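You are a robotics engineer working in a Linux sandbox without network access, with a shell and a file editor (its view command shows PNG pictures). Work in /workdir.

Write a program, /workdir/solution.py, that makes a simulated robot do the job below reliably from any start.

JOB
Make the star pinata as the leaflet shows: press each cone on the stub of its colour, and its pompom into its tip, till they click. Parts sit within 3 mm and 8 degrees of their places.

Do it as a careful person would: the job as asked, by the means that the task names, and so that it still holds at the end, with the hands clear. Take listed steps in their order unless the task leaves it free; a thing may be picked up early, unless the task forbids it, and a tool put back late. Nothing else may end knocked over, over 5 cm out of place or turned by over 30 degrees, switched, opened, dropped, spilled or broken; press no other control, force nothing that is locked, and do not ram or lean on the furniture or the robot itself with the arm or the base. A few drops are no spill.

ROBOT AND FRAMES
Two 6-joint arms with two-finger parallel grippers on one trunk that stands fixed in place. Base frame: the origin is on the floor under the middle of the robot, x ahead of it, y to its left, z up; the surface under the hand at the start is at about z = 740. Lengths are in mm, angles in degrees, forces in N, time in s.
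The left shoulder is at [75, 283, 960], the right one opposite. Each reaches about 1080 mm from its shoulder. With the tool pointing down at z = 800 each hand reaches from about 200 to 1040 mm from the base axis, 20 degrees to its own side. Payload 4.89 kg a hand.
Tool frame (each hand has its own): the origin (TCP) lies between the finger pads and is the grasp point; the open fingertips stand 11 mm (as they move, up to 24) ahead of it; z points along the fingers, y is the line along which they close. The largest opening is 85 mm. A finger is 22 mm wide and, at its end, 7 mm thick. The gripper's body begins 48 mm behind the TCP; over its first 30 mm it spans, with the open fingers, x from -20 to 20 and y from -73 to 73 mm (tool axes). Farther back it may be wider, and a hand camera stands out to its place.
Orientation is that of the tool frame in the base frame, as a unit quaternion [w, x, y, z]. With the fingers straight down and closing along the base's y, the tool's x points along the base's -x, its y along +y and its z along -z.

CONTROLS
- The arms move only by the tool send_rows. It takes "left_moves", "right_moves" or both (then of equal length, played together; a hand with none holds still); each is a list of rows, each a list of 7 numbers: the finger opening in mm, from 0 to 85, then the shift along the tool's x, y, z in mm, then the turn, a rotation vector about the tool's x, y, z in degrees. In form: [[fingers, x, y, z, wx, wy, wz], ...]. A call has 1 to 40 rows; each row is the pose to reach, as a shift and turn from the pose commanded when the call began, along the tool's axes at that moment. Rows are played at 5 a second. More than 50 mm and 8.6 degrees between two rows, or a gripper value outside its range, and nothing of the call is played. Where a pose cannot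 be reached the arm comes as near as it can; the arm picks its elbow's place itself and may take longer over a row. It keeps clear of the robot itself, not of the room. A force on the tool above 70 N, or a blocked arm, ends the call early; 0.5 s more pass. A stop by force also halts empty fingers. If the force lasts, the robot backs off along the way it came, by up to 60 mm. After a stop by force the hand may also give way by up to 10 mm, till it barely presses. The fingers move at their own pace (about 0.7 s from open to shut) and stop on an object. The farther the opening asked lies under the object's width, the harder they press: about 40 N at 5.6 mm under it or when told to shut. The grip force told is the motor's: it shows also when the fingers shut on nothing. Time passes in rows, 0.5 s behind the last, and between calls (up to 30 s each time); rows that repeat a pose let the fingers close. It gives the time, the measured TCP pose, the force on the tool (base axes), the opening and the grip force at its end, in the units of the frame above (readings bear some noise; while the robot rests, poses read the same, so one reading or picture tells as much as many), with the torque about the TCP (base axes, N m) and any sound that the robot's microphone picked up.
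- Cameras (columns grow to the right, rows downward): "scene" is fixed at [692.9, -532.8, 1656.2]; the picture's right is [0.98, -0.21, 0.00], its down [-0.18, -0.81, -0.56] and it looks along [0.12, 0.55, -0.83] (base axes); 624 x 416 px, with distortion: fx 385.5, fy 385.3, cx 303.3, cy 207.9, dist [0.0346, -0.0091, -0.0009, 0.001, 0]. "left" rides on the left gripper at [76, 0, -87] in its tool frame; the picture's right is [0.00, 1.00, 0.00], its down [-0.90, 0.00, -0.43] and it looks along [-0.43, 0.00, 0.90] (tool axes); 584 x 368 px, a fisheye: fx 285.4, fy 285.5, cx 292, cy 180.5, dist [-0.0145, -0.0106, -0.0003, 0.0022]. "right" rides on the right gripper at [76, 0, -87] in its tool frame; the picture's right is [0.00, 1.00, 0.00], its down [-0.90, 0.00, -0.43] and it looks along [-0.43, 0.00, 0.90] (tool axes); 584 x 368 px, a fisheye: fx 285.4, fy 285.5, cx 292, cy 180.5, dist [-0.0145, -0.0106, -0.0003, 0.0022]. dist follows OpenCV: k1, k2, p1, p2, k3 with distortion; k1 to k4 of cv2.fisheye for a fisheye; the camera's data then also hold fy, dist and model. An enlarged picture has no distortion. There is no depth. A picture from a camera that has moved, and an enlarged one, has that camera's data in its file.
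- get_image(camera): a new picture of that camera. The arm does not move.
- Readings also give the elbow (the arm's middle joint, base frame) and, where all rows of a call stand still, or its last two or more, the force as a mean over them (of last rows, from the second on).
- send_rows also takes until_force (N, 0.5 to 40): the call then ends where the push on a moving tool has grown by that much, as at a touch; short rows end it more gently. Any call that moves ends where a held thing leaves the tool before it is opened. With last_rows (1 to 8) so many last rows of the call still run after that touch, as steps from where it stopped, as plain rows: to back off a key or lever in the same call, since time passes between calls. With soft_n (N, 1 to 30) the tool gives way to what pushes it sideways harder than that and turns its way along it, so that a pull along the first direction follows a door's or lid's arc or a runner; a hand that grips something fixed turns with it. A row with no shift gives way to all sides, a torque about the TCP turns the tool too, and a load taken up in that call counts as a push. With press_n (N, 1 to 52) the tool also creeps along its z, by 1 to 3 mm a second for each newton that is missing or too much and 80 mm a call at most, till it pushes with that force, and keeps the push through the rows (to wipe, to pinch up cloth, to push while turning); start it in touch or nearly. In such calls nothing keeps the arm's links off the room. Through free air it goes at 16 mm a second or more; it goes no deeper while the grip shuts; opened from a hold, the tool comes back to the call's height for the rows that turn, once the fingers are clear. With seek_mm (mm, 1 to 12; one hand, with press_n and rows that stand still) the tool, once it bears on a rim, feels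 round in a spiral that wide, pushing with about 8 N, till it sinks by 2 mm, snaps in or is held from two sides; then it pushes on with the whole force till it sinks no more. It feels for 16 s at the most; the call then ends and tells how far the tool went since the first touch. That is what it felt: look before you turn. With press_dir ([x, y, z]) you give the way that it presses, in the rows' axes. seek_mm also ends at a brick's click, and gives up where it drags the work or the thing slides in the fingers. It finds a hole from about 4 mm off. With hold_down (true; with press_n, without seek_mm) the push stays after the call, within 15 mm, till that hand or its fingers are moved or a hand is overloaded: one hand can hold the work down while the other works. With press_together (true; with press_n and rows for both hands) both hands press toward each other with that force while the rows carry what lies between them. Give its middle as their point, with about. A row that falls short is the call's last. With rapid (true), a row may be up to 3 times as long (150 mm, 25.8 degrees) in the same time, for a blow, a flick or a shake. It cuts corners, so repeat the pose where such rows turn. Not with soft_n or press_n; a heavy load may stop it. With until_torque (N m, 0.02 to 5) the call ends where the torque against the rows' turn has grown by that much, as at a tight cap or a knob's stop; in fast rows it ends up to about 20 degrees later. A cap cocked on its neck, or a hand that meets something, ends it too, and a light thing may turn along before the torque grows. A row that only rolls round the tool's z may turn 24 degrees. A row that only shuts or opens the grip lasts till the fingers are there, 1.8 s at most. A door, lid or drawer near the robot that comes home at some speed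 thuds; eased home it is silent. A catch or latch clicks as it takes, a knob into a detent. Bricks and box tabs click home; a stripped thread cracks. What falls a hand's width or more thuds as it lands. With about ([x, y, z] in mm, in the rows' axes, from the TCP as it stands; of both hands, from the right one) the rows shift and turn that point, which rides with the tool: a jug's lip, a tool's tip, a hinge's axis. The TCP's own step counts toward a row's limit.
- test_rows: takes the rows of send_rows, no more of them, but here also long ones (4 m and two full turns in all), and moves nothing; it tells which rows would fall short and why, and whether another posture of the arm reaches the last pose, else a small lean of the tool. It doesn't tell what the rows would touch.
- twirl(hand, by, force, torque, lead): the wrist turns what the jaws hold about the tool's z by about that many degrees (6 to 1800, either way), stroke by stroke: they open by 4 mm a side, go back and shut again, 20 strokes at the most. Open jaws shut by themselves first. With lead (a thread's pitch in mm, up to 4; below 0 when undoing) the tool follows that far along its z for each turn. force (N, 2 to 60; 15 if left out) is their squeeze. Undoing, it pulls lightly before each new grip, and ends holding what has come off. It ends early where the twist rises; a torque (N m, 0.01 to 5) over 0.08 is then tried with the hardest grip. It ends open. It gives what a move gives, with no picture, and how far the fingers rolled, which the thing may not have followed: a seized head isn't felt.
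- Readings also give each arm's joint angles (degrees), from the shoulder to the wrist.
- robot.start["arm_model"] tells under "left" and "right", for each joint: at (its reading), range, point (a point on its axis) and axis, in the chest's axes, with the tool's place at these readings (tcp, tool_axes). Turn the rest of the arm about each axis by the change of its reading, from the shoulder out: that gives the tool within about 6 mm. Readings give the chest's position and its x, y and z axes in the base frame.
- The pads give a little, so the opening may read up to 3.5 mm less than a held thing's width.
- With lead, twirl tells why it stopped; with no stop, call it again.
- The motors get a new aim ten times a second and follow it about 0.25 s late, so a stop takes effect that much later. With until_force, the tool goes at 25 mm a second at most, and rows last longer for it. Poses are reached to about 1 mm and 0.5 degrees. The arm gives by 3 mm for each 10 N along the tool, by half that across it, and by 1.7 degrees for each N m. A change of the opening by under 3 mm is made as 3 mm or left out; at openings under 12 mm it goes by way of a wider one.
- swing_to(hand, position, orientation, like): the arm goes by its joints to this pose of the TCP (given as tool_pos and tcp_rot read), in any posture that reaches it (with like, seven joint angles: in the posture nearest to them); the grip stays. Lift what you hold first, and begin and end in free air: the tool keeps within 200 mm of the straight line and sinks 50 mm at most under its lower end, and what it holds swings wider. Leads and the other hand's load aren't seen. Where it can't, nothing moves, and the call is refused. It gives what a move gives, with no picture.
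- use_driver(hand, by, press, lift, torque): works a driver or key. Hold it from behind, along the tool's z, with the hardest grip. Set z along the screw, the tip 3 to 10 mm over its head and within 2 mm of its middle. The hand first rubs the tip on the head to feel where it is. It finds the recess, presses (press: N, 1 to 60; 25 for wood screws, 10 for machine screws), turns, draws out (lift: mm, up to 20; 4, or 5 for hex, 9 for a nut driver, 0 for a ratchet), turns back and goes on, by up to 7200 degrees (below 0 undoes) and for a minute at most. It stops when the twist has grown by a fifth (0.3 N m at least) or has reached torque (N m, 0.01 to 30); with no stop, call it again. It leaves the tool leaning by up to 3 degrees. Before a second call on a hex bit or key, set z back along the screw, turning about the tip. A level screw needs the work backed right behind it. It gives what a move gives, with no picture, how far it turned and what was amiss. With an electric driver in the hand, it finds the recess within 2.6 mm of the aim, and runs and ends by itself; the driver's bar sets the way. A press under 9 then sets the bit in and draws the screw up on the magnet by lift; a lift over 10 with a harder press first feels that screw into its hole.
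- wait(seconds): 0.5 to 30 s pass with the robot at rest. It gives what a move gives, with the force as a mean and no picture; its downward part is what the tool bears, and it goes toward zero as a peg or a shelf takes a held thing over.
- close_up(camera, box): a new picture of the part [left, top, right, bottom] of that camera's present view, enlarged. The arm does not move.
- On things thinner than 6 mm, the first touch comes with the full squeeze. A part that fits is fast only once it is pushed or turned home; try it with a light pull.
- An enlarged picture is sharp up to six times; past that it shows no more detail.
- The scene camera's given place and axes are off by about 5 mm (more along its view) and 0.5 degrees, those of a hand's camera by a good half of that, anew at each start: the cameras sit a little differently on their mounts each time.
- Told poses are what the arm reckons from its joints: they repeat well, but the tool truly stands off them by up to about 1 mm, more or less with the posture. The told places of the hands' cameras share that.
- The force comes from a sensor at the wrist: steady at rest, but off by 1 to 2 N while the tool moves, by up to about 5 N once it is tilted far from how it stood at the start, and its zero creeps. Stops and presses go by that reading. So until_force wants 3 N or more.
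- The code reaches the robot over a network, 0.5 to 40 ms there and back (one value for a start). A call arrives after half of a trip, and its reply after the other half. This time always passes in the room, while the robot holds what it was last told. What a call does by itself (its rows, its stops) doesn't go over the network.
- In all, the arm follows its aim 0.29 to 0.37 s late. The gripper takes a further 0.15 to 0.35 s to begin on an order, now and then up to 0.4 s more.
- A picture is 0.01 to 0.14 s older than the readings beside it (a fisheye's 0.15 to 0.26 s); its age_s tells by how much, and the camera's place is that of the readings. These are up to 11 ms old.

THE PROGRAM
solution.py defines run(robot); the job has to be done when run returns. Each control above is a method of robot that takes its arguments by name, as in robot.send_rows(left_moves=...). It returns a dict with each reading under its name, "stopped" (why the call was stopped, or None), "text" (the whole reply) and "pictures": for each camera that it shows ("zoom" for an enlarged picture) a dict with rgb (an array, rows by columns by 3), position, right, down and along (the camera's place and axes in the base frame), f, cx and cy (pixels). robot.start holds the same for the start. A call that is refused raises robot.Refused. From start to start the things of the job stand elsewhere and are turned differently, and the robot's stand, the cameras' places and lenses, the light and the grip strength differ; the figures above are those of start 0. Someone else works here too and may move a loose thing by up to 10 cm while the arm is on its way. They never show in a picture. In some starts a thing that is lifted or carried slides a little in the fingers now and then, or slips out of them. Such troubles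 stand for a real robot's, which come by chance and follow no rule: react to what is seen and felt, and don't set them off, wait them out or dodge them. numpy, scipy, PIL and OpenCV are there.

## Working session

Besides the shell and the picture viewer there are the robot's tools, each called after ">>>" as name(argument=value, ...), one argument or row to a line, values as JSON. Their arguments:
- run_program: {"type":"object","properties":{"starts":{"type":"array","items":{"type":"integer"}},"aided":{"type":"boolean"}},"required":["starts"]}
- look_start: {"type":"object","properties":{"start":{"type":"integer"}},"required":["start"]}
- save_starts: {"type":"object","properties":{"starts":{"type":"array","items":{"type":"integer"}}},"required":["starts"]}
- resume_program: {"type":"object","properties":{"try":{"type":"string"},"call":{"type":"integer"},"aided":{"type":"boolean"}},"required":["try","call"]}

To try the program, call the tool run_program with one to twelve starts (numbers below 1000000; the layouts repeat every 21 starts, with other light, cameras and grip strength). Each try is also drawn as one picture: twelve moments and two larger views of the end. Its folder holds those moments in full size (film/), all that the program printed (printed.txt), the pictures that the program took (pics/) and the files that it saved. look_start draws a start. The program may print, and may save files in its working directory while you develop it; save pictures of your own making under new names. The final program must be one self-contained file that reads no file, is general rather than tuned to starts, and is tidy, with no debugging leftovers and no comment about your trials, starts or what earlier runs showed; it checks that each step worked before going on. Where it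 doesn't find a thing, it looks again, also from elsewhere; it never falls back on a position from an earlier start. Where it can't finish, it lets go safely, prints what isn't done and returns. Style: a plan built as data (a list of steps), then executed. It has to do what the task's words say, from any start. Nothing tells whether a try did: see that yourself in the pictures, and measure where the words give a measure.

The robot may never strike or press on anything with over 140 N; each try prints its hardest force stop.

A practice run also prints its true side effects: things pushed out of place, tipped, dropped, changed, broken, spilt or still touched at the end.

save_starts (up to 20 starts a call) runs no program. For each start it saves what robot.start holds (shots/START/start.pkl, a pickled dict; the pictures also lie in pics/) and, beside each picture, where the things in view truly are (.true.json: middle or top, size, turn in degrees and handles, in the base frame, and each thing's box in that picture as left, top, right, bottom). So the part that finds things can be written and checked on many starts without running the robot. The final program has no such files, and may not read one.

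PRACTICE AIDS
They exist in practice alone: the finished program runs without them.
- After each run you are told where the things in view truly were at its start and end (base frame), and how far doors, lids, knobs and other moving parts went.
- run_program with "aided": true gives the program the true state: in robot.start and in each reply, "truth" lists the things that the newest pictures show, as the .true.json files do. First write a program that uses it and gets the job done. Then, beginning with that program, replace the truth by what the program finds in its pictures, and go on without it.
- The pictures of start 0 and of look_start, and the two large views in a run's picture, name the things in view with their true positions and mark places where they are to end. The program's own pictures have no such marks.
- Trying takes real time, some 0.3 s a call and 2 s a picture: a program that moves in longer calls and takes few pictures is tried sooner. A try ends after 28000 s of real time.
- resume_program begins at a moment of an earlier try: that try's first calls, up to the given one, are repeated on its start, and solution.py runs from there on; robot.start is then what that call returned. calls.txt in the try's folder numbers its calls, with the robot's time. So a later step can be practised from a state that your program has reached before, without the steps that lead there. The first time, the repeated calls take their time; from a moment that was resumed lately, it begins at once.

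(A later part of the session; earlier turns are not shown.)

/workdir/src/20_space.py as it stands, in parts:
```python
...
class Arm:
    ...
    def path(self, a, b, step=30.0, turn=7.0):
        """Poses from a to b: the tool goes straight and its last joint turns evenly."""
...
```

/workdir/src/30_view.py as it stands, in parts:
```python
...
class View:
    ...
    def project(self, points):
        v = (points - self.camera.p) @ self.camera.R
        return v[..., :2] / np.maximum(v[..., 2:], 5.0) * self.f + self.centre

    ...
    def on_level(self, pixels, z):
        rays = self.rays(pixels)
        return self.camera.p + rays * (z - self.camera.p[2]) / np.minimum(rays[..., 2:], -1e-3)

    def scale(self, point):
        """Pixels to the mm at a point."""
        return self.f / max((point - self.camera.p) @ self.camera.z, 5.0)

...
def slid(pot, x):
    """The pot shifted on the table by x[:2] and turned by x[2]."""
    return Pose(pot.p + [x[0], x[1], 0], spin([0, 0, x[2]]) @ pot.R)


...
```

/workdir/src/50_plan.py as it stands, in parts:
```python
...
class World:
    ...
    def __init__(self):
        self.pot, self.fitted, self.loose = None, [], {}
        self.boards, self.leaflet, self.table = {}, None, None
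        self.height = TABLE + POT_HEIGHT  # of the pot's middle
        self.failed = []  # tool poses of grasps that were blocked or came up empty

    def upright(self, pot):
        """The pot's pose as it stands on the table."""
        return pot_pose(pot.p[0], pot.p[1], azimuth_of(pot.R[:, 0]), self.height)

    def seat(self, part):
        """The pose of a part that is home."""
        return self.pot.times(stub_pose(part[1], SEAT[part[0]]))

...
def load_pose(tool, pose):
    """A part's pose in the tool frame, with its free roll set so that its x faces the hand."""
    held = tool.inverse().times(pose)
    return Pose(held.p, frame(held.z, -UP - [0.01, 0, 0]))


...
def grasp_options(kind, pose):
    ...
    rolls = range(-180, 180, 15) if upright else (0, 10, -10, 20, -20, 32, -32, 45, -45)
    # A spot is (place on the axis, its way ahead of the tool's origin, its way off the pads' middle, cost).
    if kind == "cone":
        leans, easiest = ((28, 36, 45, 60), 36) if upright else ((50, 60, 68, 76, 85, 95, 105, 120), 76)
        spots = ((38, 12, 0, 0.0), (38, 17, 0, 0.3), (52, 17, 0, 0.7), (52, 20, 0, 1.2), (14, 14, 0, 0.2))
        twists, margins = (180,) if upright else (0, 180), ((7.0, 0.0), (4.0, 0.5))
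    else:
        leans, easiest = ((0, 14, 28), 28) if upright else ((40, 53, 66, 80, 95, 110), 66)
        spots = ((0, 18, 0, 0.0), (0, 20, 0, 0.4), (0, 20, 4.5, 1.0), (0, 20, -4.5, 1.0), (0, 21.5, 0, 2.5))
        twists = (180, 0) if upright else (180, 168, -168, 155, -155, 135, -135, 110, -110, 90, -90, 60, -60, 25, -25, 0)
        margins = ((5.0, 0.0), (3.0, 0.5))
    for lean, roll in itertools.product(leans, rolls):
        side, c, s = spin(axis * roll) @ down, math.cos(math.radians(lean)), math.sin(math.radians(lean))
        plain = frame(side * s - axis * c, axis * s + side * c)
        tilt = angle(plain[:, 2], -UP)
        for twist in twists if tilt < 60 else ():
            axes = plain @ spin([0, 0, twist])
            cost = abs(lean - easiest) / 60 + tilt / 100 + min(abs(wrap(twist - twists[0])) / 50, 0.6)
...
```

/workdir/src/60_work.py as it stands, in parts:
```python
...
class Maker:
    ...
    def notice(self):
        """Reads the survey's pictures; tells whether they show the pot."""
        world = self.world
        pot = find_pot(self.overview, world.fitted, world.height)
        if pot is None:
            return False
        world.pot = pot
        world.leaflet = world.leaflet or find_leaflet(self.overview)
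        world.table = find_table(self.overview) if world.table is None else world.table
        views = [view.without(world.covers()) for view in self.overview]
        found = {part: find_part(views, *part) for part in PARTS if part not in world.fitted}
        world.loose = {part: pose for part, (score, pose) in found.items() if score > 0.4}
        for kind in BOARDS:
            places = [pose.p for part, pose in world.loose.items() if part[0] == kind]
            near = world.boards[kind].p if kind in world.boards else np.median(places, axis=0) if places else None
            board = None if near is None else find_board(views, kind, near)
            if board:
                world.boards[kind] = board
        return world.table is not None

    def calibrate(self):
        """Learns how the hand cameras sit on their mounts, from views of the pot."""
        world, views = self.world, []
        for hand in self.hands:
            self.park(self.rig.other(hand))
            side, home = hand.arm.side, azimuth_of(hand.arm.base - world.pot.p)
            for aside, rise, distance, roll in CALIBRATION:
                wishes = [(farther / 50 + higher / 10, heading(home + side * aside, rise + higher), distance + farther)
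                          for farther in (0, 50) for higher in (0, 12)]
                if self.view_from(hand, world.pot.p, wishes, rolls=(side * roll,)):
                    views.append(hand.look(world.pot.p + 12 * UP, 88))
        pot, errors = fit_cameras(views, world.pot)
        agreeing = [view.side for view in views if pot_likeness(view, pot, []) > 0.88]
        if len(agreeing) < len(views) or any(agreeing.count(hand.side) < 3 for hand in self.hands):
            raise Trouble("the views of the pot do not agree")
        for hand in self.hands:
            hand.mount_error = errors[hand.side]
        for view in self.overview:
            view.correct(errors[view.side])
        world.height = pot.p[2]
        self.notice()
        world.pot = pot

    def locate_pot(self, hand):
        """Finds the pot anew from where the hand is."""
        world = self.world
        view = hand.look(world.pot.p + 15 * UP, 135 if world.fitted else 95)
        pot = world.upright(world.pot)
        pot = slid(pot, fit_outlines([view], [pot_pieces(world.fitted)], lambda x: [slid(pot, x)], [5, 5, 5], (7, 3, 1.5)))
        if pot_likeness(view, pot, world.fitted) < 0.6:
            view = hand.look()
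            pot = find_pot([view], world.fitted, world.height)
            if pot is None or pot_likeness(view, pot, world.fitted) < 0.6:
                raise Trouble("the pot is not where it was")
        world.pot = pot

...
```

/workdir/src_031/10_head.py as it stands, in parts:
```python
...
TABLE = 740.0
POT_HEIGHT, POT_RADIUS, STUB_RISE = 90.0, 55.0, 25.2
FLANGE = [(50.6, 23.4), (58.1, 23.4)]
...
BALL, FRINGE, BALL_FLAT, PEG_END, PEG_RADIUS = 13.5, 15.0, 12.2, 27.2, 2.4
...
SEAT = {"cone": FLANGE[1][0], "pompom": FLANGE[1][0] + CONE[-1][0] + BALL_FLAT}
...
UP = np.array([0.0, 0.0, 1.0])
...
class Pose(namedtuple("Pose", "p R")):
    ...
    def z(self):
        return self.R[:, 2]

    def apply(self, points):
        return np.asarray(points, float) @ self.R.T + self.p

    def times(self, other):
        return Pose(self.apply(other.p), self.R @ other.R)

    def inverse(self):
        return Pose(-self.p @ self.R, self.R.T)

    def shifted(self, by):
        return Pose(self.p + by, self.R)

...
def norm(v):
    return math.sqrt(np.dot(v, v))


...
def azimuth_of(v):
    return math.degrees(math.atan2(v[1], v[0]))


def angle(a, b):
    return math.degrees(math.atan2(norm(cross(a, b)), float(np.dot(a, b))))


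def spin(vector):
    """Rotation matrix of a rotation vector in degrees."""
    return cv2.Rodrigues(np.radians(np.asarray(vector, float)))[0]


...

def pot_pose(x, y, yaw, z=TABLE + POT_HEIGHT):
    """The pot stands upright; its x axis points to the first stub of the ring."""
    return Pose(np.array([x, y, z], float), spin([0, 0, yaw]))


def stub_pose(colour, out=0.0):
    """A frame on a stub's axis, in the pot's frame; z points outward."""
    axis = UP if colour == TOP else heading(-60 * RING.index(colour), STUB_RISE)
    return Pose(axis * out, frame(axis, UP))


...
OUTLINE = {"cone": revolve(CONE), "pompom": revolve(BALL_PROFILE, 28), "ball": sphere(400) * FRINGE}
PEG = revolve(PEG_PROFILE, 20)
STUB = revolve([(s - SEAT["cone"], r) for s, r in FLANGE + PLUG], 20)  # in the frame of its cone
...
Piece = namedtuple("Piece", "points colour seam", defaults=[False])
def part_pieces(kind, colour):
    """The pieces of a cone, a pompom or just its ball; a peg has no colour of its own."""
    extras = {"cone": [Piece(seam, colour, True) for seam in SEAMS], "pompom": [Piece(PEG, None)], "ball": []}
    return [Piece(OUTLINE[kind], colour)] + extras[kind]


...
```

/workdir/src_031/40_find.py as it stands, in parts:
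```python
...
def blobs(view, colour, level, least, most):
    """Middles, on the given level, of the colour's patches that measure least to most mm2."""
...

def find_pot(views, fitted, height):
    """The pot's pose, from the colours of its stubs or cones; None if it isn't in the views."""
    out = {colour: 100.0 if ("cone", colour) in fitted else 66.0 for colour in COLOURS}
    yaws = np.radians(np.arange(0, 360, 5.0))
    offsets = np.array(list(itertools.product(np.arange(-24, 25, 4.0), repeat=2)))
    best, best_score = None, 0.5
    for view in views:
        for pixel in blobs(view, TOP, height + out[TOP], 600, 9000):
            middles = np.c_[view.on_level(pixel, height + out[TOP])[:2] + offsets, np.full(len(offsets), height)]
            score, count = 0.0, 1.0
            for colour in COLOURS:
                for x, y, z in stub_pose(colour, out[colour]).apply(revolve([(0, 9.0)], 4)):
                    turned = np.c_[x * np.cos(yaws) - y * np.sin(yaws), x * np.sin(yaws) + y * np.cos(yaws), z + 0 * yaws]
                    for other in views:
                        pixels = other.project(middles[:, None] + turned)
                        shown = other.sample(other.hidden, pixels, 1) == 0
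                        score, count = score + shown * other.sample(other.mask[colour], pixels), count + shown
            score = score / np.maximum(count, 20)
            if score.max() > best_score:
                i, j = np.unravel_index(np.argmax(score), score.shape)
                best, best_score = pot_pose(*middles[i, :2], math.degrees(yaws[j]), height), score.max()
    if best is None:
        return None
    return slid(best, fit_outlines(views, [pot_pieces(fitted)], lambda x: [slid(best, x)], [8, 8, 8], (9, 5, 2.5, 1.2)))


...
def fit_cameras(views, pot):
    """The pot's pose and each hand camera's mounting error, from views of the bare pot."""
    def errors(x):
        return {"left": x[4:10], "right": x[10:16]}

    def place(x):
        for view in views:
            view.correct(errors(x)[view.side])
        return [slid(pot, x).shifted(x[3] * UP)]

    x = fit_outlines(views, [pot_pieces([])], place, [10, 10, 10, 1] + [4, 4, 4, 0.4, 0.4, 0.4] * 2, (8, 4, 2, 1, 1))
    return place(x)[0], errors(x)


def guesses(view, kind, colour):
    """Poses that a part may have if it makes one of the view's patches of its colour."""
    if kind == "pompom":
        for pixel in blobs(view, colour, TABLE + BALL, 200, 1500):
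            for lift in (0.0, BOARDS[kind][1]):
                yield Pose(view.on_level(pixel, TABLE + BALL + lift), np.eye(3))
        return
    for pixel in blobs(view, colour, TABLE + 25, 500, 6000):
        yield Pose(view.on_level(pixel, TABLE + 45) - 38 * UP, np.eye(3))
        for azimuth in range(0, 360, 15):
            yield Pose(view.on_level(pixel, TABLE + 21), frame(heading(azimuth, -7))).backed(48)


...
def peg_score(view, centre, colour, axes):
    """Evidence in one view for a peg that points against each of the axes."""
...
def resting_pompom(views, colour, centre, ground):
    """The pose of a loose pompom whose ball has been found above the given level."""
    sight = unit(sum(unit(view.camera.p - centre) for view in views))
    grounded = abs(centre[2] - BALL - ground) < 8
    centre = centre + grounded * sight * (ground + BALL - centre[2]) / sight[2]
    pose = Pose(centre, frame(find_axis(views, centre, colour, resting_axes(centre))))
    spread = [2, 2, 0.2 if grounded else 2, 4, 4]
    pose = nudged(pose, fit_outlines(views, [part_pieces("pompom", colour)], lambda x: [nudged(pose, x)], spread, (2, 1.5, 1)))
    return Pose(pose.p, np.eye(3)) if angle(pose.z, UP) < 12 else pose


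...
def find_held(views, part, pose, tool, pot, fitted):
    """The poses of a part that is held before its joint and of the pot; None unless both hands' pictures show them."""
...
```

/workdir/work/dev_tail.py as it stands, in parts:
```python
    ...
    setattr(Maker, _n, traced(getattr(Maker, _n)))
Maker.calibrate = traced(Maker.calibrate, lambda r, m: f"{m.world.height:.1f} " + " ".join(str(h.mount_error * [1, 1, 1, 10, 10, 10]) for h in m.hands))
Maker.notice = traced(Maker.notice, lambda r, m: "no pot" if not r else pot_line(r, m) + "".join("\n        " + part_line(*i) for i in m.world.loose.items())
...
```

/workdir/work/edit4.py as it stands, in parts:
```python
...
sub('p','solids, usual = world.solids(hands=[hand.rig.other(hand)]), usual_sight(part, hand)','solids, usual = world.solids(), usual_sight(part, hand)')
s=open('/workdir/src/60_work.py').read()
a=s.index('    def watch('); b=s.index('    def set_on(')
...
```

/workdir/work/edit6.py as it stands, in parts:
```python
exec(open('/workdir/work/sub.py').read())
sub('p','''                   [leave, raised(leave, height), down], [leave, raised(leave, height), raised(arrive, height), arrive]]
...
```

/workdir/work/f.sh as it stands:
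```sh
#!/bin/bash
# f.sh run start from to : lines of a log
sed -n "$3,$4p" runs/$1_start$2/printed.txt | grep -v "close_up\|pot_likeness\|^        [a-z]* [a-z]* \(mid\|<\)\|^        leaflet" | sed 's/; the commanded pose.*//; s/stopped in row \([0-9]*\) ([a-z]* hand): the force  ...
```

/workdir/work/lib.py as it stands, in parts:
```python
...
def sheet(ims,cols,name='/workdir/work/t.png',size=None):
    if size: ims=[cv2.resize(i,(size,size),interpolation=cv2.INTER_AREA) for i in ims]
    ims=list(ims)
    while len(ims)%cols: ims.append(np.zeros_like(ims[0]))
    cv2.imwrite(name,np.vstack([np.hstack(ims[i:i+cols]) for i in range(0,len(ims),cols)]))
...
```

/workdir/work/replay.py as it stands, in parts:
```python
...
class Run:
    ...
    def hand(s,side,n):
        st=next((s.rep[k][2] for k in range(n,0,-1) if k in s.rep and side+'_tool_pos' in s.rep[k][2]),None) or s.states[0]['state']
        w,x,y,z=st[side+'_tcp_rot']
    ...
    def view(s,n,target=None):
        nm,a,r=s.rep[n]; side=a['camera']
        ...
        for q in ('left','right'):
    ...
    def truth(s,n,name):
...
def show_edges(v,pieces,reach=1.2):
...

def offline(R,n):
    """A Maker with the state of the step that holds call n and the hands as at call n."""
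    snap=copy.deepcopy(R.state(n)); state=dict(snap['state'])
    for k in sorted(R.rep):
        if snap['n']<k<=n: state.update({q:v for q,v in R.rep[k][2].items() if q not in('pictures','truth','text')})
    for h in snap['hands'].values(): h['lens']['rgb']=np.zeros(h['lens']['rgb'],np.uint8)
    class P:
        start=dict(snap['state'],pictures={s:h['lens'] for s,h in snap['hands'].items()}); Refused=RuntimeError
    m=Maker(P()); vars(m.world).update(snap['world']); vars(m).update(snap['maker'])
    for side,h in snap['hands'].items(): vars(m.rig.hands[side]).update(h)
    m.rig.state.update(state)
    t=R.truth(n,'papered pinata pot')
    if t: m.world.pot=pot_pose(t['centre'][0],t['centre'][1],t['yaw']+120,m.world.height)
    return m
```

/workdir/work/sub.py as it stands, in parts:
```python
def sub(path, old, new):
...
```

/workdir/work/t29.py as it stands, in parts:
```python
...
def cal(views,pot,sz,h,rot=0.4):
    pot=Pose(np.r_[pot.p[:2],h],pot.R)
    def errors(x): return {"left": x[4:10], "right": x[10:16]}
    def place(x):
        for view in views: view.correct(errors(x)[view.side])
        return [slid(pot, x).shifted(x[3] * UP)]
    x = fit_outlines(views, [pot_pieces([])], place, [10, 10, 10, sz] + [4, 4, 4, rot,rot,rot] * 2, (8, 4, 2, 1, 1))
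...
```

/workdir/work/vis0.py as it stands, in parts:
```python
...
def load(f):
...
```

```bash
cd /workdir && cat > work/edit7.py <<'E'
exec(open('/workdir/work/sub.py').read())
sub('h','POT_HEIGHT, POT_RADIUS, STUB_RISE = 90.0, 55.0, 25.2','POT_HEIGHT, POT_RADIUS, STUB_RISE = 89.3, 55.0, 25.2')
sub('h','''def pot_pose(x, y, yaw, z=TABLE + POT_HEIGHT):''','''def pot_pose(x, y, yaw):''')
sub('h','np.array([x, y, z], float), spin([0, 0, yaw]))\n','''np.array([x, y, TABLE + POT_HEIGHT]), spin([0, 0, yaw]))


def upright(pot):
    """A pot's measured pose, set straight on the table."""
    return pot_pose(pot.p[0], pot.p[1], azimuth_of(pot.R[:, 0]))
''')
sub('f','def find_pot(views, fitted, height):','def find_pot(views, fitted):')
sub('f','''    out = {colour: 100.0 if''','''    height, out = TABLE + POT_HEIGHT, {colour: 100.0 if''')
sub('f','math.degrees(yaws[j]), height)','math.degrees(yaws[j]))')
sub('f','{"left": x[4:10], "right": x[10:16]}','{"left": x[3:9], "right": x[9:]}')
sub('f','[slid(pot, x).shifted(x[3] * UP)]','[slid(pot, x)]')
sub('f','[10, 10, 10, 1] + [4','[10, 10, 10] + [4')
sub('p','''        self.height = TABLE + POT_HEIGHT  # of the pot's middle
''','')
sub('p','''    def upright(self, pot):
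        """The pot's pose as it stands on the table."""
        return pot_pose(pot.p[0], pot.p[1], azimuth_of(pot.R[:, 0]), self.height)

''','')
s=open('/workdir/src/60_work.py').read()
s=s.replace('world.upright(','upright(').replace(', world.height)',')').replace('        world.height = pot.p[2]\n','')
open('/workdir/src/60_work.py','w').write(s)
# resting height of a ball
sub('f','''    grounded = abs(centre[2] - BALL - ground) < 8
    centre = centre + grounded * sight * (ground + BALL - centre[2]) / sight[2]
''','''    grounded = abs(centre[2] - BALL_FLAT - ground) < 8
    centre = centre + grounded * sight * (ground + BALL_FLAT - centre[2]) / sight[2]
''')
sub('f','blobs(view, colour, TABLE + BALL, 200','blobs(view, colour, TABLE + BALL_FLAT, 200')
sub('f','view.on_level(pixel, TABLE + BALL + lift)','view.on_level(pixel, TABLE + BALL_FLAT + lift)')
sub('p','''        spots = ((0, 18, 0, 0.0), (0, 20, 0, 0.4), (0, 20, 4.5, 1.0), (0, 20, -4.5, 1.0), (0, 21.5, 0, 2.5))
''','''        spots = ((0, 15.5, 0, 0.0), (0, 18.5, 0, 0.3), (0, 20, 0, 0.8), (0, 19, 4.5, 1.4), (0, 19, -4.5, 1.4), (0, 22, 0, 2.8))
''')
E
python work/edit7.py; sed -i 's/f"{m.world.height:.1f} " + //' work/dev_tail.py; sed -i "s/t\['yaw'\]+120,m.world.height)/t['yaw']+120)/" work/replay.py; ./build.sh dev; grep -n "height" src/*.py | grep -v "^src/20\|^src/50.*raised" | cut -c1-150
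W=260 work/f.sh 031 6 1218 1300 | grep -v "like (" 
```

```text
2214 solution.py
src/10_head.py:62:LEAFLET = (420.0, 297.0, 30.0)  # width, height and lean
src/40_find.py:20:    height, out = TABLE + POT_HEIGHT, {colour: 100.0 if ("cone", colour) in fitted else 66.0 for colour in COLOURS}
src/40_find.py:25:        for pixel in blobs(view, TOP, height + out[TOP], 600, 9000):
src/40_find.py:26:            middles = np.c_[view.on_level(pixel, height + out[TOP])[:2] + offsets, np.full(len(offsets), height)]
src/40_find.py:322:    width, height, lean = LEAFLET
src/40_find.py:325:    middle = np.r_[first, TABLE] + along * width / 2 + upward * height / 2
src/40_find.py:326:    return Pose(middle, frame(upward, along)), np.array([width / 2 + 15, 12.0, height / 2 + 10])
src/50_plan.py:99:        return pose if pose.p[2] > height - 20 else within_reach(hand.arm, Pose(np.r_[pose.p[:2], height], pose.R))
src/50_plan.py:113:    for height in (900, 960, 1020, 1080, 1140):
src/50_plan.py:315:    height, width, way = (SEAT["cone"] + 27, 2 * cone_radius(27), 70.0) if capped else (FLANGE[1][0] + 1.5, 2 * PLUG[0][1], 40.0)
src/50_plan.py:316:    return Pose(world.pot.p + UP * (height + fingertip(width)), frame(-UP, heading(azimuth))), width, way
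  = choose_grasp Grasp(cost 0.4 <[ 740.8 -519.9  771.2] z az -66.5 tilt 179.6 x az 113.5> open 37 direct True) load <[ 0.  0. 18.] z az -180.0 tilt 114.0 x az 0.0> (0.1s)
  #640 t1249 R 1 rows  -> [ 740.1 -519.3  816.4] F[-0.6  1.7  0.1] gap 36.8/0 of 37.0
  take (pompom, green) right Grasp(cost 0.4 <[ 740.8 -519.9  771.2] z az -66.5 tilt 179.6 x az 113.5> open 37 direct True)
    #641 t1252 R 11 rows {'until_force': 5} -> [ 740.7 -519.8  770.7] F[-0.1  0.8  0.6] gap 36.8/0 of 37.0
    #642 t1254 R 2 rows  -> [ 740.7 -519.8  770.7] F[0.  0.7 0.1] gap 25.6/29 of 17.0
    #643 t1256 R 5 rows  -> [ 741.5 -519.6  811.1] F[-0.1  1.2 -0.3] gap 25.6/29 of 17.0
set_on (pompom, green) right
  watch (pompom, green) right
  #644 t1259 R 13 rows  -> [ 699.3 -203.4  929.4] F[-0.2  0.5  0.7] gap 26.0/31 of 17.0
  = measure seat [-4.6 -0.2 29.9] lean 5.1 peg [-7.  -0.6  2.8] moved [-1.5 -2.9 -2.7] 4.9 | green pompom mid [ 696.6 -200.2  905.9] az -106 tilt 60 [truth #646 [ 698. -198.  908.] tilt 65 yaw 37.0] | pot [741.7 -36.7 831.7] yaw 74.4 [truth #646 [742. -36. 812
  #647 t1261 R 3 rows  -> [ 701.5 -195.   930.1] F[-0.4  0.5  0.4] gap 26.0/31 of 17.0
  = measure seat [-1.8  0.6 20.7] lean 8.9 peg [ 2.2 -0.5 -6.2] moved [-0.7 -0.6 -1.7] 8.7 | green pompom mid [ 699.  -190.1  906.2] az -108 tilt 73 [truth #649 [ 700. -187.  910.] tilt 70 yaw 31.0] | pot [742.  -36.6 831.9] yaw 74.4 [truth #649 [742. -36. 812
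  #650 t1264 R 4 rows  -> [ 703.9 -190.3  930.2] F[-0.3  0.6  0.2] gap 26.0/31 of 17.0
  = measure seat [ 2.  -0.9 18.8] lean 8.6 peg [-1.9  0.2 -8.1] moved [0.8 0.9 1.6] 8.6 | green pompom mid [ 700.3 -188.3  906.8] az -103 tilt 57 [truth #652 [ 701. -186.  909.] tilt 61 yaw 41.0] | pot [741.7 -36.8 831.8] yaw 74.5 [truth #652 [742. -36. 812.] 
  #653 t1266 R 4 rows  -> [ 700.7 -194.5  929.9] F[-0.8  1.2  0.5] gap 26.0/31 of 17.0
  = measure seat [ 0.8  0.5 20.1] lean 1.1 peg [ 0.2  0.4 -7.1] moved [0.3 0.4 0.2] 1.1 | green pompom mid [ 698.9 -189.   906.9] az -106 tilt 64 [truth #655 [ 700. -187.  910.] tilt 69 yaw 32.0] | pot [742.  -36.7 831.8] yaw 74.3 [truth #655 [742. -36. 812.] 
  #656 t1268 R 2 rows  -> [ 701.9 -195.7  928.7] F[-0.1  1.1  0.7] gap 26.0/31 of 17.0
  #657 t1270 R 10 rows {'until_force': 5} -> [ 702.5 -190.1  926.8] F[-0.4  0.9  0.5] gap 26.0/31 of 17.0 TOUCH 5
  = way_left 15.6 pot [742.1 -35.9 831.8] yaw 74.4 [truth #659 [742. -35. 812.] tilt 0 yaw 74.0] (1.1s)
  #660 t1272 R 3 rows  -> [ 702.2 -196.2  928.2] F[-0.6  1.9 -0.3] gap 26.0/31 of 17.0
  watch (pompom, green) right
  #661 t1273 R 3 rows  -> [ 699.4 -201.9  933.5] F[0.2 1.5 0.4] gap 26.0/31 of 17.0
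  = measure seat [ 0.8  0.1 29. ] lean 1.0 peg [0.3 0.2 1.8] moved [-0.3  0.1  0.2] 1.0 | green pompom mid [ 697.3 -196.   910.7] az -105 tilt 64 [truth #663 [ 698. -194.  913.] tilt 70 yaw 31.0] | pot [741.8 -35.7 831.7] yaw 74.5 [truth #663 [742. -35. 812.] 
  #664 t1276 R 3 rows  -> [ 701.6 -194.4  929.1] F[-0.6  0.5  0.9] gap 26.0/31 of 17.0
  = measure seat [-0.2 -0.1 19.6] lean 0.9 peg [-0.5  0.1 -7.6] moved [ 0.1 -0.1 -0.3] 0.7 | green pompom mid [ 699.7 -188.3  906. ] az -105 tilt 64 [truth #666 [ 701. -186.  909.] tilt 71 yaw 31.0] | pot [742.  -35.9 831.8] yaw 74.5 [truth #666 [742. -35. 812
  #667 t1278 R 2 rows  -> [ 701.4 -195.6  929.7] F[-0.6  0.8  0.4] gap 26.0/31 of 17.0
  #668 t1280 R 10 rows {'until_force': 5} -> [ 703.3 -187.9  926.4] F[-0.7  0.4  0.5] gap 26.0/32 of 17.0 TOUCH 6
  = way_left 15.1 pot [743.1 -33.5 831.6] yaw 74.7 [truth #670 [743. -32. 812.] tilt 0 yaw 75.0] (1.1s)
  #671 t1282 R 4 rows  -> [ 700.7 -195.9  929.7] F[-0.4  2.1  0.2] gap 26.0/31 of 17.0
  watch (pompom, green) right
  #672 t1283 R 3 rows  -> [ 701.1 -200.2  933. ] F[-0.6  1.2  1. ] gap 26.0/31 of 17.0
  = measure seat [-2.1 -0.5 29.5] lean 7.0 peg [ 1.2 -1.3  2.5] moved [-0.3 -1.  -1.4] 7.0 | green pompom mid [ 699.4 -194.6  909.4] az -107 tilt 72 [truth #674 [ 701. -192.  913.] tilt 72 yaw 30.0] | pot [743.  -32.8 831.8] yaw 74.6 [truth #674 [743. -32. 812
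  #675 t1286 R 3 rows  -> [ 703.9 -189.2  930.7] F[-0.4  0.1  0.4] gap 26.0/31 of 17.0
  = measure seat [-1.3  0.2 21.6] lean 3.2 peg [ 0.3  0.3 -5.6] moved [-0.5 -0.7 -0.8] 3.1 | green pompom mid [ 700.7 -186.9  906.2] az -105 tilt 68 [truth #677 [ 702. -183.  910.] tilt 65 yaw 39.0] | pot [743.4 -32.5 831.8] yaw 74.6 [truth #677 [743. -32. 812
  #678 t1288 R 3 rows  -> [ 704.6 -185.6  930.2] F[-1.1  0.6  0.2] gap 26.0/31 of 17.0
  #679 t1289 R 9 rows {'until_force': 5} -> [ 705.9 -182.6  929.3] F[-0.5  0.8  0.3] gap 26.0/31 of 17.0 TOUCH 4
  = way_left 16.6 pot [743.7 -31.  831.9] yaw 74.8 [truth #681 [744. -30. 812.] tilt 0 yaw 75.0] (0.9s)
  #682 t1291 R 2 rows  -> [ 704.3 -186.4  930.3] F[0.  0.3 0.1] gap 26.0/31 of 17.0
fit pompom green: the green pompom does not click
recover
  #683 t1295 L 14 rows  -> [ 499.4  399.6 1100.7] F[ 0.5 -0.4 -0.4] gap 80.4/0 of 80.0
  put_down right right
    #684 t1298 R 12 rows  -> [ 737.1 -514.9  801.4] F[-0.3  1.5  0. ] gap 26.0/31 of 17.0
    #685 t1301 R 10 rows {'until_force': 4} -> [ 738.5 -514.   771.7] F[-0.2  1.3  0.1] gap 26.0/30 of 17.0
    #686 t1302 R 2 rows  -> [ 738.5 -514.   771.7] F[-0.5  1.7  0.4] gap 38.4/0 of 38.0
    #687 t1304 R 6 rows  -> [ 737.  -512.2  816.5] F[-0.4  0.5 -0.3] gap 38.4/0 of 38.0
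  #688 t1307 R 12 rows  -> [ 499.7 -400.2 1100.5] F[ 0.1  1.2 -0.2] gap 38.4/0 of 38.0
  survey
```

```bash
cd /workdir && cat > work/t30.py <<'E'
exec(open('/workdir/work/replay.py').read())
np.set_printoptions(precision=1,suppress=True,linewidth=200)
s=int(sys.argv[1]); R=Run(f'{os.environ.get("RUN","031")}_start{s}'); ims=[]
if os.environ.get("RUN","031")=="031": R.err=pickle.load(open(f'work/d/cal_{s}.pkl','rb'))['B']
for n0 in map(int,sys.argv[2:]):
    d=[d for k,n,d in R.notes if k=='measure' and n==n0][0]; part,load=d['load']
    vs=[R.view(n0),R.view(n0+1)]; tool=R.hand(vs[0].side,n0)[0]
    r=find_held(vs,part,tool.times(load),tool,upright(d['pot']),d['fitted'])
    t=R.truth(n0+1,f'{part[1]} {part[0]}')
    if r is None: print(n0,'unseen'); r=[tool.times(load),d['pot']]
    p,pot=r; seat=pot.times(stub_pose(part[1],SEAT[part[0]]))
    print(n0,'mid',p.p+p.z*(45.9 if part[0]=='cone' else -6.1)-t['centre'],'tilt %.0f'%angle(p.z,UP),t['tilt'],'peg',seat.inverse().apply(p.p-PEG_END*p.z),'pot',pot.p)
    for v in vs:
        pcs=[q._replace(points=p.apply(q.points)) for q in part_pieces(*part)]+[Piece(pot.times(stub_pose(part[1],SEAT['cone'])).apply(OUTLINE['cone'] if part[0]=='pompom' else STUB),part[1])]
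        ims.append(show_edges(v,pcs))
        ims.append((np.clip(v.rgb[...,::-1],0,1)**0.6*255).astype(np.uint8))
sheet(ims,4,size=440)
E
python work/t30.py 6 645 654 665
```

```text
645 mid [-1.5 -1.7 -3.8] tilt 64 65 peg [-6.6 -0.7  2.5] pot [742.  -35.7 829.7]
654 mid [-3.4 -4.7 -9.1] tilt 72 69 peg [-3.2  0.7 -5.5] pot [742.1 -35.6 829.7]
665 mid [-3.2 -4.3 -8.7] tilt 71 71 peg [-3.8  0.2 -6.6] pot [742.2 -34.7 829.7]
```

View /workdir/work/t.png

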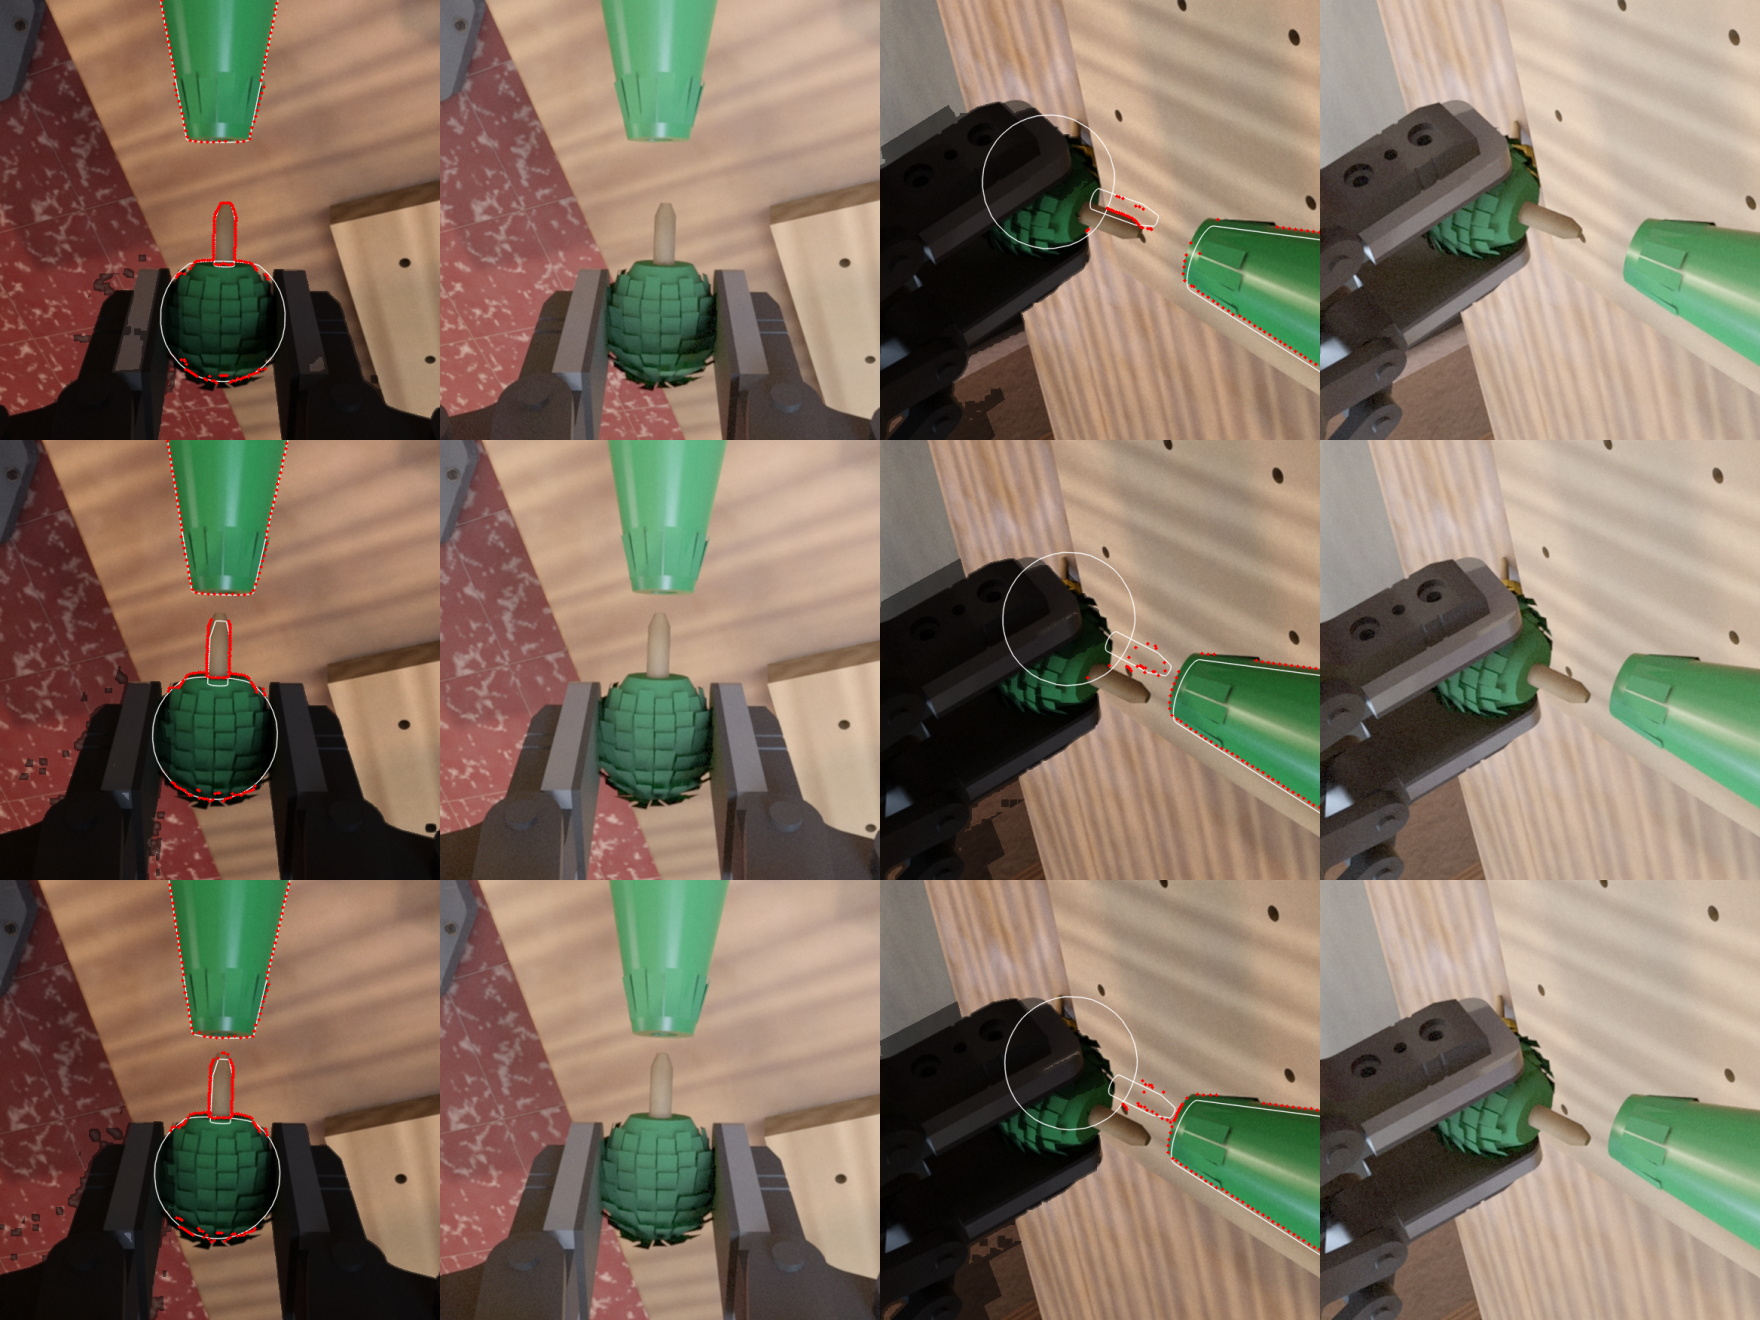

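```bash
cd /workdir && cat > work/t31.py <<'E'
# held pompom benchmark: t31.py kind run:start ...
exec(open('/workdir/work/replay.py').read())
np.set_printoptions(precision=1,suppress=True,linewidth=200)
if os.path.exists('/workdir/work/try.py') and os.environ.get('TRY'): exec(open('/workdir/work/try.py').read())
kind=sys.argv[1]
for a in sys.argv[2:]:
    run,s=a.split(':'); R=Run(f'{run}_start{s}')
    if run=='031': R.err=pickle.load(open(f'work/d/cal_{s}.pkl','rb'))['B']
    prev=None
    for k,n0,d in R.notes:
        if k!='measure' or d['load'][0][0]!=kind or n0+1 not in R.pic: continue
        part,load=d['load']; t0=time.process_time()
        vs=[R.view(n0),R.view(n0+1)]; tool=R.hand(vs[0].side,n0)[0]
        if prev and prev[0]==part and n0-prev[1]<5: load=prev[2]
        r=find_held(vs,part,tool.times(load),tool,upright(d['pot']),d['fitted'])
        t=R.truth(n0+1,f'{part[1]} {part[0]}')
        if r is None: print(a,n0,part[1],'UNSEEN',flush=True); prev=None; continue
        p,pot=r; prev=(part,n0,load_pose(tool,p))
        e=p.p+p.z*(45.9 if part[0]=='cone' else -6.1)-t['centre']; dt=angle(p.z,UP)-t['tilt']
        tip=e[2]-(21.1 if kind=='pompom' else 45.9)*(p.z[2]-math.cos(math.radians(t['tilt'])))
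        print(a,n0,part[1],'err %.1f %.1f %.1f tilt %.1f tip %.1f'%(*e,dt,tip),'pegs',np.round([peg_score(v,p.p,part[1],p.z[None])[0] for v in vs],2).tolist() if kind=='pompom' else '','%.1fs'%(time.process_time()-t0),flush=True)
E
cat > work/b31.sh <<'E'
#!/bin/bash
cd /workdir
python work/t31.py pompom 031:1 031:2 031:3 031:5 031:6 031:9 031:10 > work/p0.txt 2>&1 &
python work/t31.py pompom 031:8 031:11 031:12 > work/p1.txt 2>&1; wait
cat work/p0.txt work/p1.txt > work/$1.txt
python - <<P
import re,numpy as np
L=open('work/$1.txt').read().split('\n'); rows=[]
for l in L:
    m=re.search(r'err (\S+) (\S+) (\S+) tilt (\S+) tip (\S+)',l)
    if m:
        r=[float(x) for x in m.groups()]; rows.append(r)
        if np.linalg.norm(r[:3])>2.6 or abs(r[3])>4 or abs(r[4])>1.8: print(l)
    elif l: print(l)
rows=np.array(rows); print(len(rows),'mean',rows.mean(0).round(2),'sd',rows.std(0).round(2),'mad',(1.48*np.median(abs(rows-np.median(rows,0)),0)).round(2))
P
E
chmod +x work/b31.sh; time work/b31.sh base
```

```text
031:2 498 purple err -1.0 -1.0 -4.0 tilt -4.2 tip -5.4 pegs [0.38, -0.1] 0.7s
031:6 440 red UNSEEN
031:6 562 pink UNSEEN
031:6 645 green err -1.5 -1.7 -3.8 tilt -1.0 tip -4.1 pegs [0.91, 0.02] 1.3s
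031:6 648 green err -2.4 -4.2 -8.1 tilt 2.3 tip -7.3 pegs [0.47, 0.25] 1.2s
031:6 651 green err -1.8 -3.4 -5.2 tilt 5.2 tip -3.5 pegs [0.95, 0.13] 1.3s
031:6 654 green err -3.5 -4.8 -9.2 tilt 3.2 tip -8.1 pegs [0.22, -0.05] 1.2s
031:6 662 green err -1.1 -1.8 -4.4 tilt 1.5 tip -3.9 pegs [0.96, 0.11] 1.5s
031:6 665 green err -3.5 -4.7 -10.7 tilt 6.0 tip -8.6 pegs [0.11, 0.21] 1.4s
031:6 673 green err -1.5 -1.5 -4.9 tilt 1.0 tip -4.6 pegs [0.78, 0.26] 1.4s
031:6 676 green err -2.0 -3.9 -6.5 tilt 0.2 tip -6.4 pegs [0.96, -0.07] 1.1s
031:6 707 green err -0.9 -2.2 -4.7 tilt 1.0 tip -4.4 pegs [0.96, 0.1] 1.2s
031:6 710 green err -3.9 -6.1 -10.5 tilt 6.1 tip -8.4 pegs [0.22, 0.16] 1.1s
031:6 718 green err -2.0 -2.3 -4.7 tilt 2.0 tip -4.0 pegs [0.96, 0.26] 1.2s
031:6 721 green err -3.3 -6.7 -10.4 tilt 1.9 tip -9.7 pegs [0.4, 0.07] 1.2s
031:6 729 green err -3.5 -4.2 -11.5 tilt 4.8 tip -9.8 pegs [0.14, 0.66] 1.4s
031:6 732 green err -3.3 -5.6 -10.6 tilt 2.7 tip -9.7 pegs [-0.01, 0.27] 1.1s
031:6 735 green err -2.9 -5.5 -9.3 tilt -0.4 tip -9.4 pegs [0.32, -0.02] 1.2s
031:6 800 yellow err -1.6 1.6 0.3 tilt 16.8 tip 1.5 pegs [0.49, 0.53] 1.2s
031:10 414 blue err 0.1 0.1 -1.5 tilt -1.2 tip -1.9 pegs [0.96, -0.32] 0.9s
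031:10 417 blue err -0.5 -0.2 -1.6 tilt -1.3 tip -2.1 pegs [0.78, -0.34] 0.9s
031:8 470 red err -0.2 1.1 -0.3 tilt -8.0 tip -2.8 pegs [0.27, -0.01] 0.7s
031:11 337 orange err 0.4 0.1 -1.6 tilt -1.1 tip -2.0 pegs [0.85, 0.56] 0.8s
031:11 384 blue err -0.3 -0.8 -3.8 tilt -7.9 tip -6.4 pegs [0.74, 0.24] 0.9s
031:11 387 blue err 0.6 -0.1 -2.4 tilt -1.7 tip -2.9 pegs [0.65, 0.56] 0.9s
031:11 435 red err 0.4 -0.7 -2.1 tilt -0.6 tip -2.3 pegs [0.74, 0.72] 1.0s
031:11 572 green err -0.0 -0.4 -2.0 tilt 0.0 tip -2.0 pegs [0.47, 0.71] 0.9s
031:11 575 green err -0.2 0.1 -2.4 tilt -1.5 tip -2.9 pegs [0.75, 0.67] 0.9s
031:12 394 orange err -1.5 1.6 -1.5 tilt 0.6 tip -1.3 pegs [0.12, -0.32] 0.8s
031:12 456 blue err -0.7 1.9 1.7 tilt -0.9 tip 1.5 pegs [0.29, -0.06] 0.7s
031:12 482 blue err -1.1 -1.0 -5.1 tilt 1.1 tip -4.7 pegs [0.46, 0.4] 0.9s
031:12 485 blue err -2.0 -0.6 -5.2 tilt 1.3 tip -4.7 pegs [0.35, -0.03] 0.9s
031:12 488 blue err -1.2 -0.7 -5.5 tilt 2.0 tip -4.8 pegs [0.33, 0.1] 0.9s
031:12 619 purple err -1.7 1.5 -1.5 tilt 1.7 tip -1.0 pegs [0.49, -0.27] 0.8s
031:12 768 green err -1.4 1.4 -1.7 tilt -0.1 tip -1.8 pegs [0.43, -0.2] 0.9s
132 mean [-0.38 -0.11 -1.23 -0.01 -1.25] sd [1.12 1.61 2.77 2.32 2.51] mad [1.04 0.89 1.33 1.26 1.18]
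real	1m18.171s
user	2m6.410s
sys	0m3.146s
```

```bash
cd /workdir && cat > work/t32.py <<'E'
exec(open('/workdir/work/replay.py').read())
if os.path.exists('/workdir/work/try.py') and os.environ.get('TRY'): exec(open('/workdir/work/try.py').read())
np.set_printoptions(precision=1,suppress=True,linewidth=200)
ims=[]
for a in sys.argv[1:]:
    run,s,n0=a.split(':'); n0=int(n0); R=Run(f'{run}_start{s}')
    if run=='031': R.err=pickle.load(open(f'work/d/cal_{s}.pkl','rb'))['B']
    d=[d for k,n,d in R.notes if k=='measure' and n==n0][0]; part,load=d['load']
    vs=[R.view(n0),R.view(n0+1)]; tool=R.hand(vs[0].side,n0)[0]
    r=find_held(vs,part,tool.times(load),tool,upright(d['pot']),d['fitted'])
    t=R.truth(n0+1,f'{part[1]} {part[0]}')
    if r is None: print(n0,'unseen'); r=[tool.times(load),d['pot']]
    p,pot=r; seat=pot.times(stub_pose(part[1],SEAT[part[0]]))
    print(a,'mid',p.p+p.z*(45.9 if part[0]=='cone' else -6.1)-t['centre'],'tilt %.0f'%angle(p.z,UP),t['tilt'],'peg',seat.inverse().apply(p.p-PEG_END*p.z),'pot',pot.p)
    for v in vs:
        im=(np.clip(v.rgb[...,::-1],0,1)**0.7*255).astype(np.uint8).copy()
        for pts in ([p.apply(PEG),p.apply(OUTLINE['pompom'])] if part[0]=='pompom' else [p.apply(OUTLINE['cone']),seat.apply(STUB)]):
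            h=cv2.convexHull(v.project(pts).astype(np.float32))[:,0]
            cv2.polylines(im,[np.round(h*8).astype(np.int32)],True,(255,255,255),1,cv2.LINE_AA,3)
        c=v.project(p.p+p.z*(-15 if part[0]=='pompom' else 25)); w=int((30 if part[0]=='pompom' else 80)*v.scale(p.p))
        im=cv2.getRectSubPix(im,(2*w,2*w),tuple(map(float,c))); im=cv2.resize(im,(300,300),interpolation=cv2.INTER_AREA)
        cv2.putText(im,a,(3,14),0,0.5,(0,255,255),1); ims.append(im)
sheet(ims,6)
E
python work/t32.py 031:2:498 031:6:440 031:6:562 031:6:800 031:10:414 031:8:470 031:11:384 031:11:572 031:12:394 031:12:456 031:12:485 031:12:619
```

```text
031:2:498 mid [-1. -1. -4.] tilt 68 72 peg [-4.6 -1.3 -1.3] pot [749.2  50.9 830. ]
440 unseen
031:6:440 mid [ 0.7 -0.8 -0.8] tilt 65 68 peg [0.1 1.  3.1] pot [744.6 -36.3 831.8]
562 unseen
031:6:562 mid [-0.8  0.6  0.7] tilt 65 65 peg [-0.9  1.   1.8] pot [743.4 -37.  831.8]
031:6:800 mid [-0.4 -1.7 -0.8] tilt 3 3 peg [-1.6 -1.9  0.4] pot [746.3 -21.4 830.6]
031:10:414 mid [ 0.1  0.1 -1.5] tilt 68 69 peg [ 1.8 -1.7  3.8] pot [750.9  11.7 829.1]
031:8:470 mid [-0.2  1.1 -0.4] tilt 55 64 peg [-4.1 -0.  -6.9] pot [739.6  91.5 829.6]
031:11:384 mid [-0.3 -0.8 -3.8] tilt 61 69 peg [-5.3  1.2  1.8] pot [741.4  89.5 829. ]
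031:11:572 mid [-0.  -0.4 -2. ] tilt 64 64 peg [-1.7 -3.5 -0.8] pot [738.4  86.9 828.8]
031:12:394 mid [-1.4  1.7 -1.5] tilt 65 64 peg [ 0.4 -0.7 -7.7] pot [748.7  72.1 829.3]
031:12:456 mid [-0.7  1.9  1.7] tilt 65 66 peg [3.6 9.1 7.2] pot [746.5  71.4 829.7]
031:12:485 mid [-1.9 -0.5 -5.1] tilt 66 65 peg [-6.6 -0.5 -7.9] pot [745.7  70.1 829.9]
031:12:619 mid [-1.7  1.5 -1.5] tilt 67 65 peg [ 0.2 -0.8 -7.4] pot [740.6  69.8 829.2]
```

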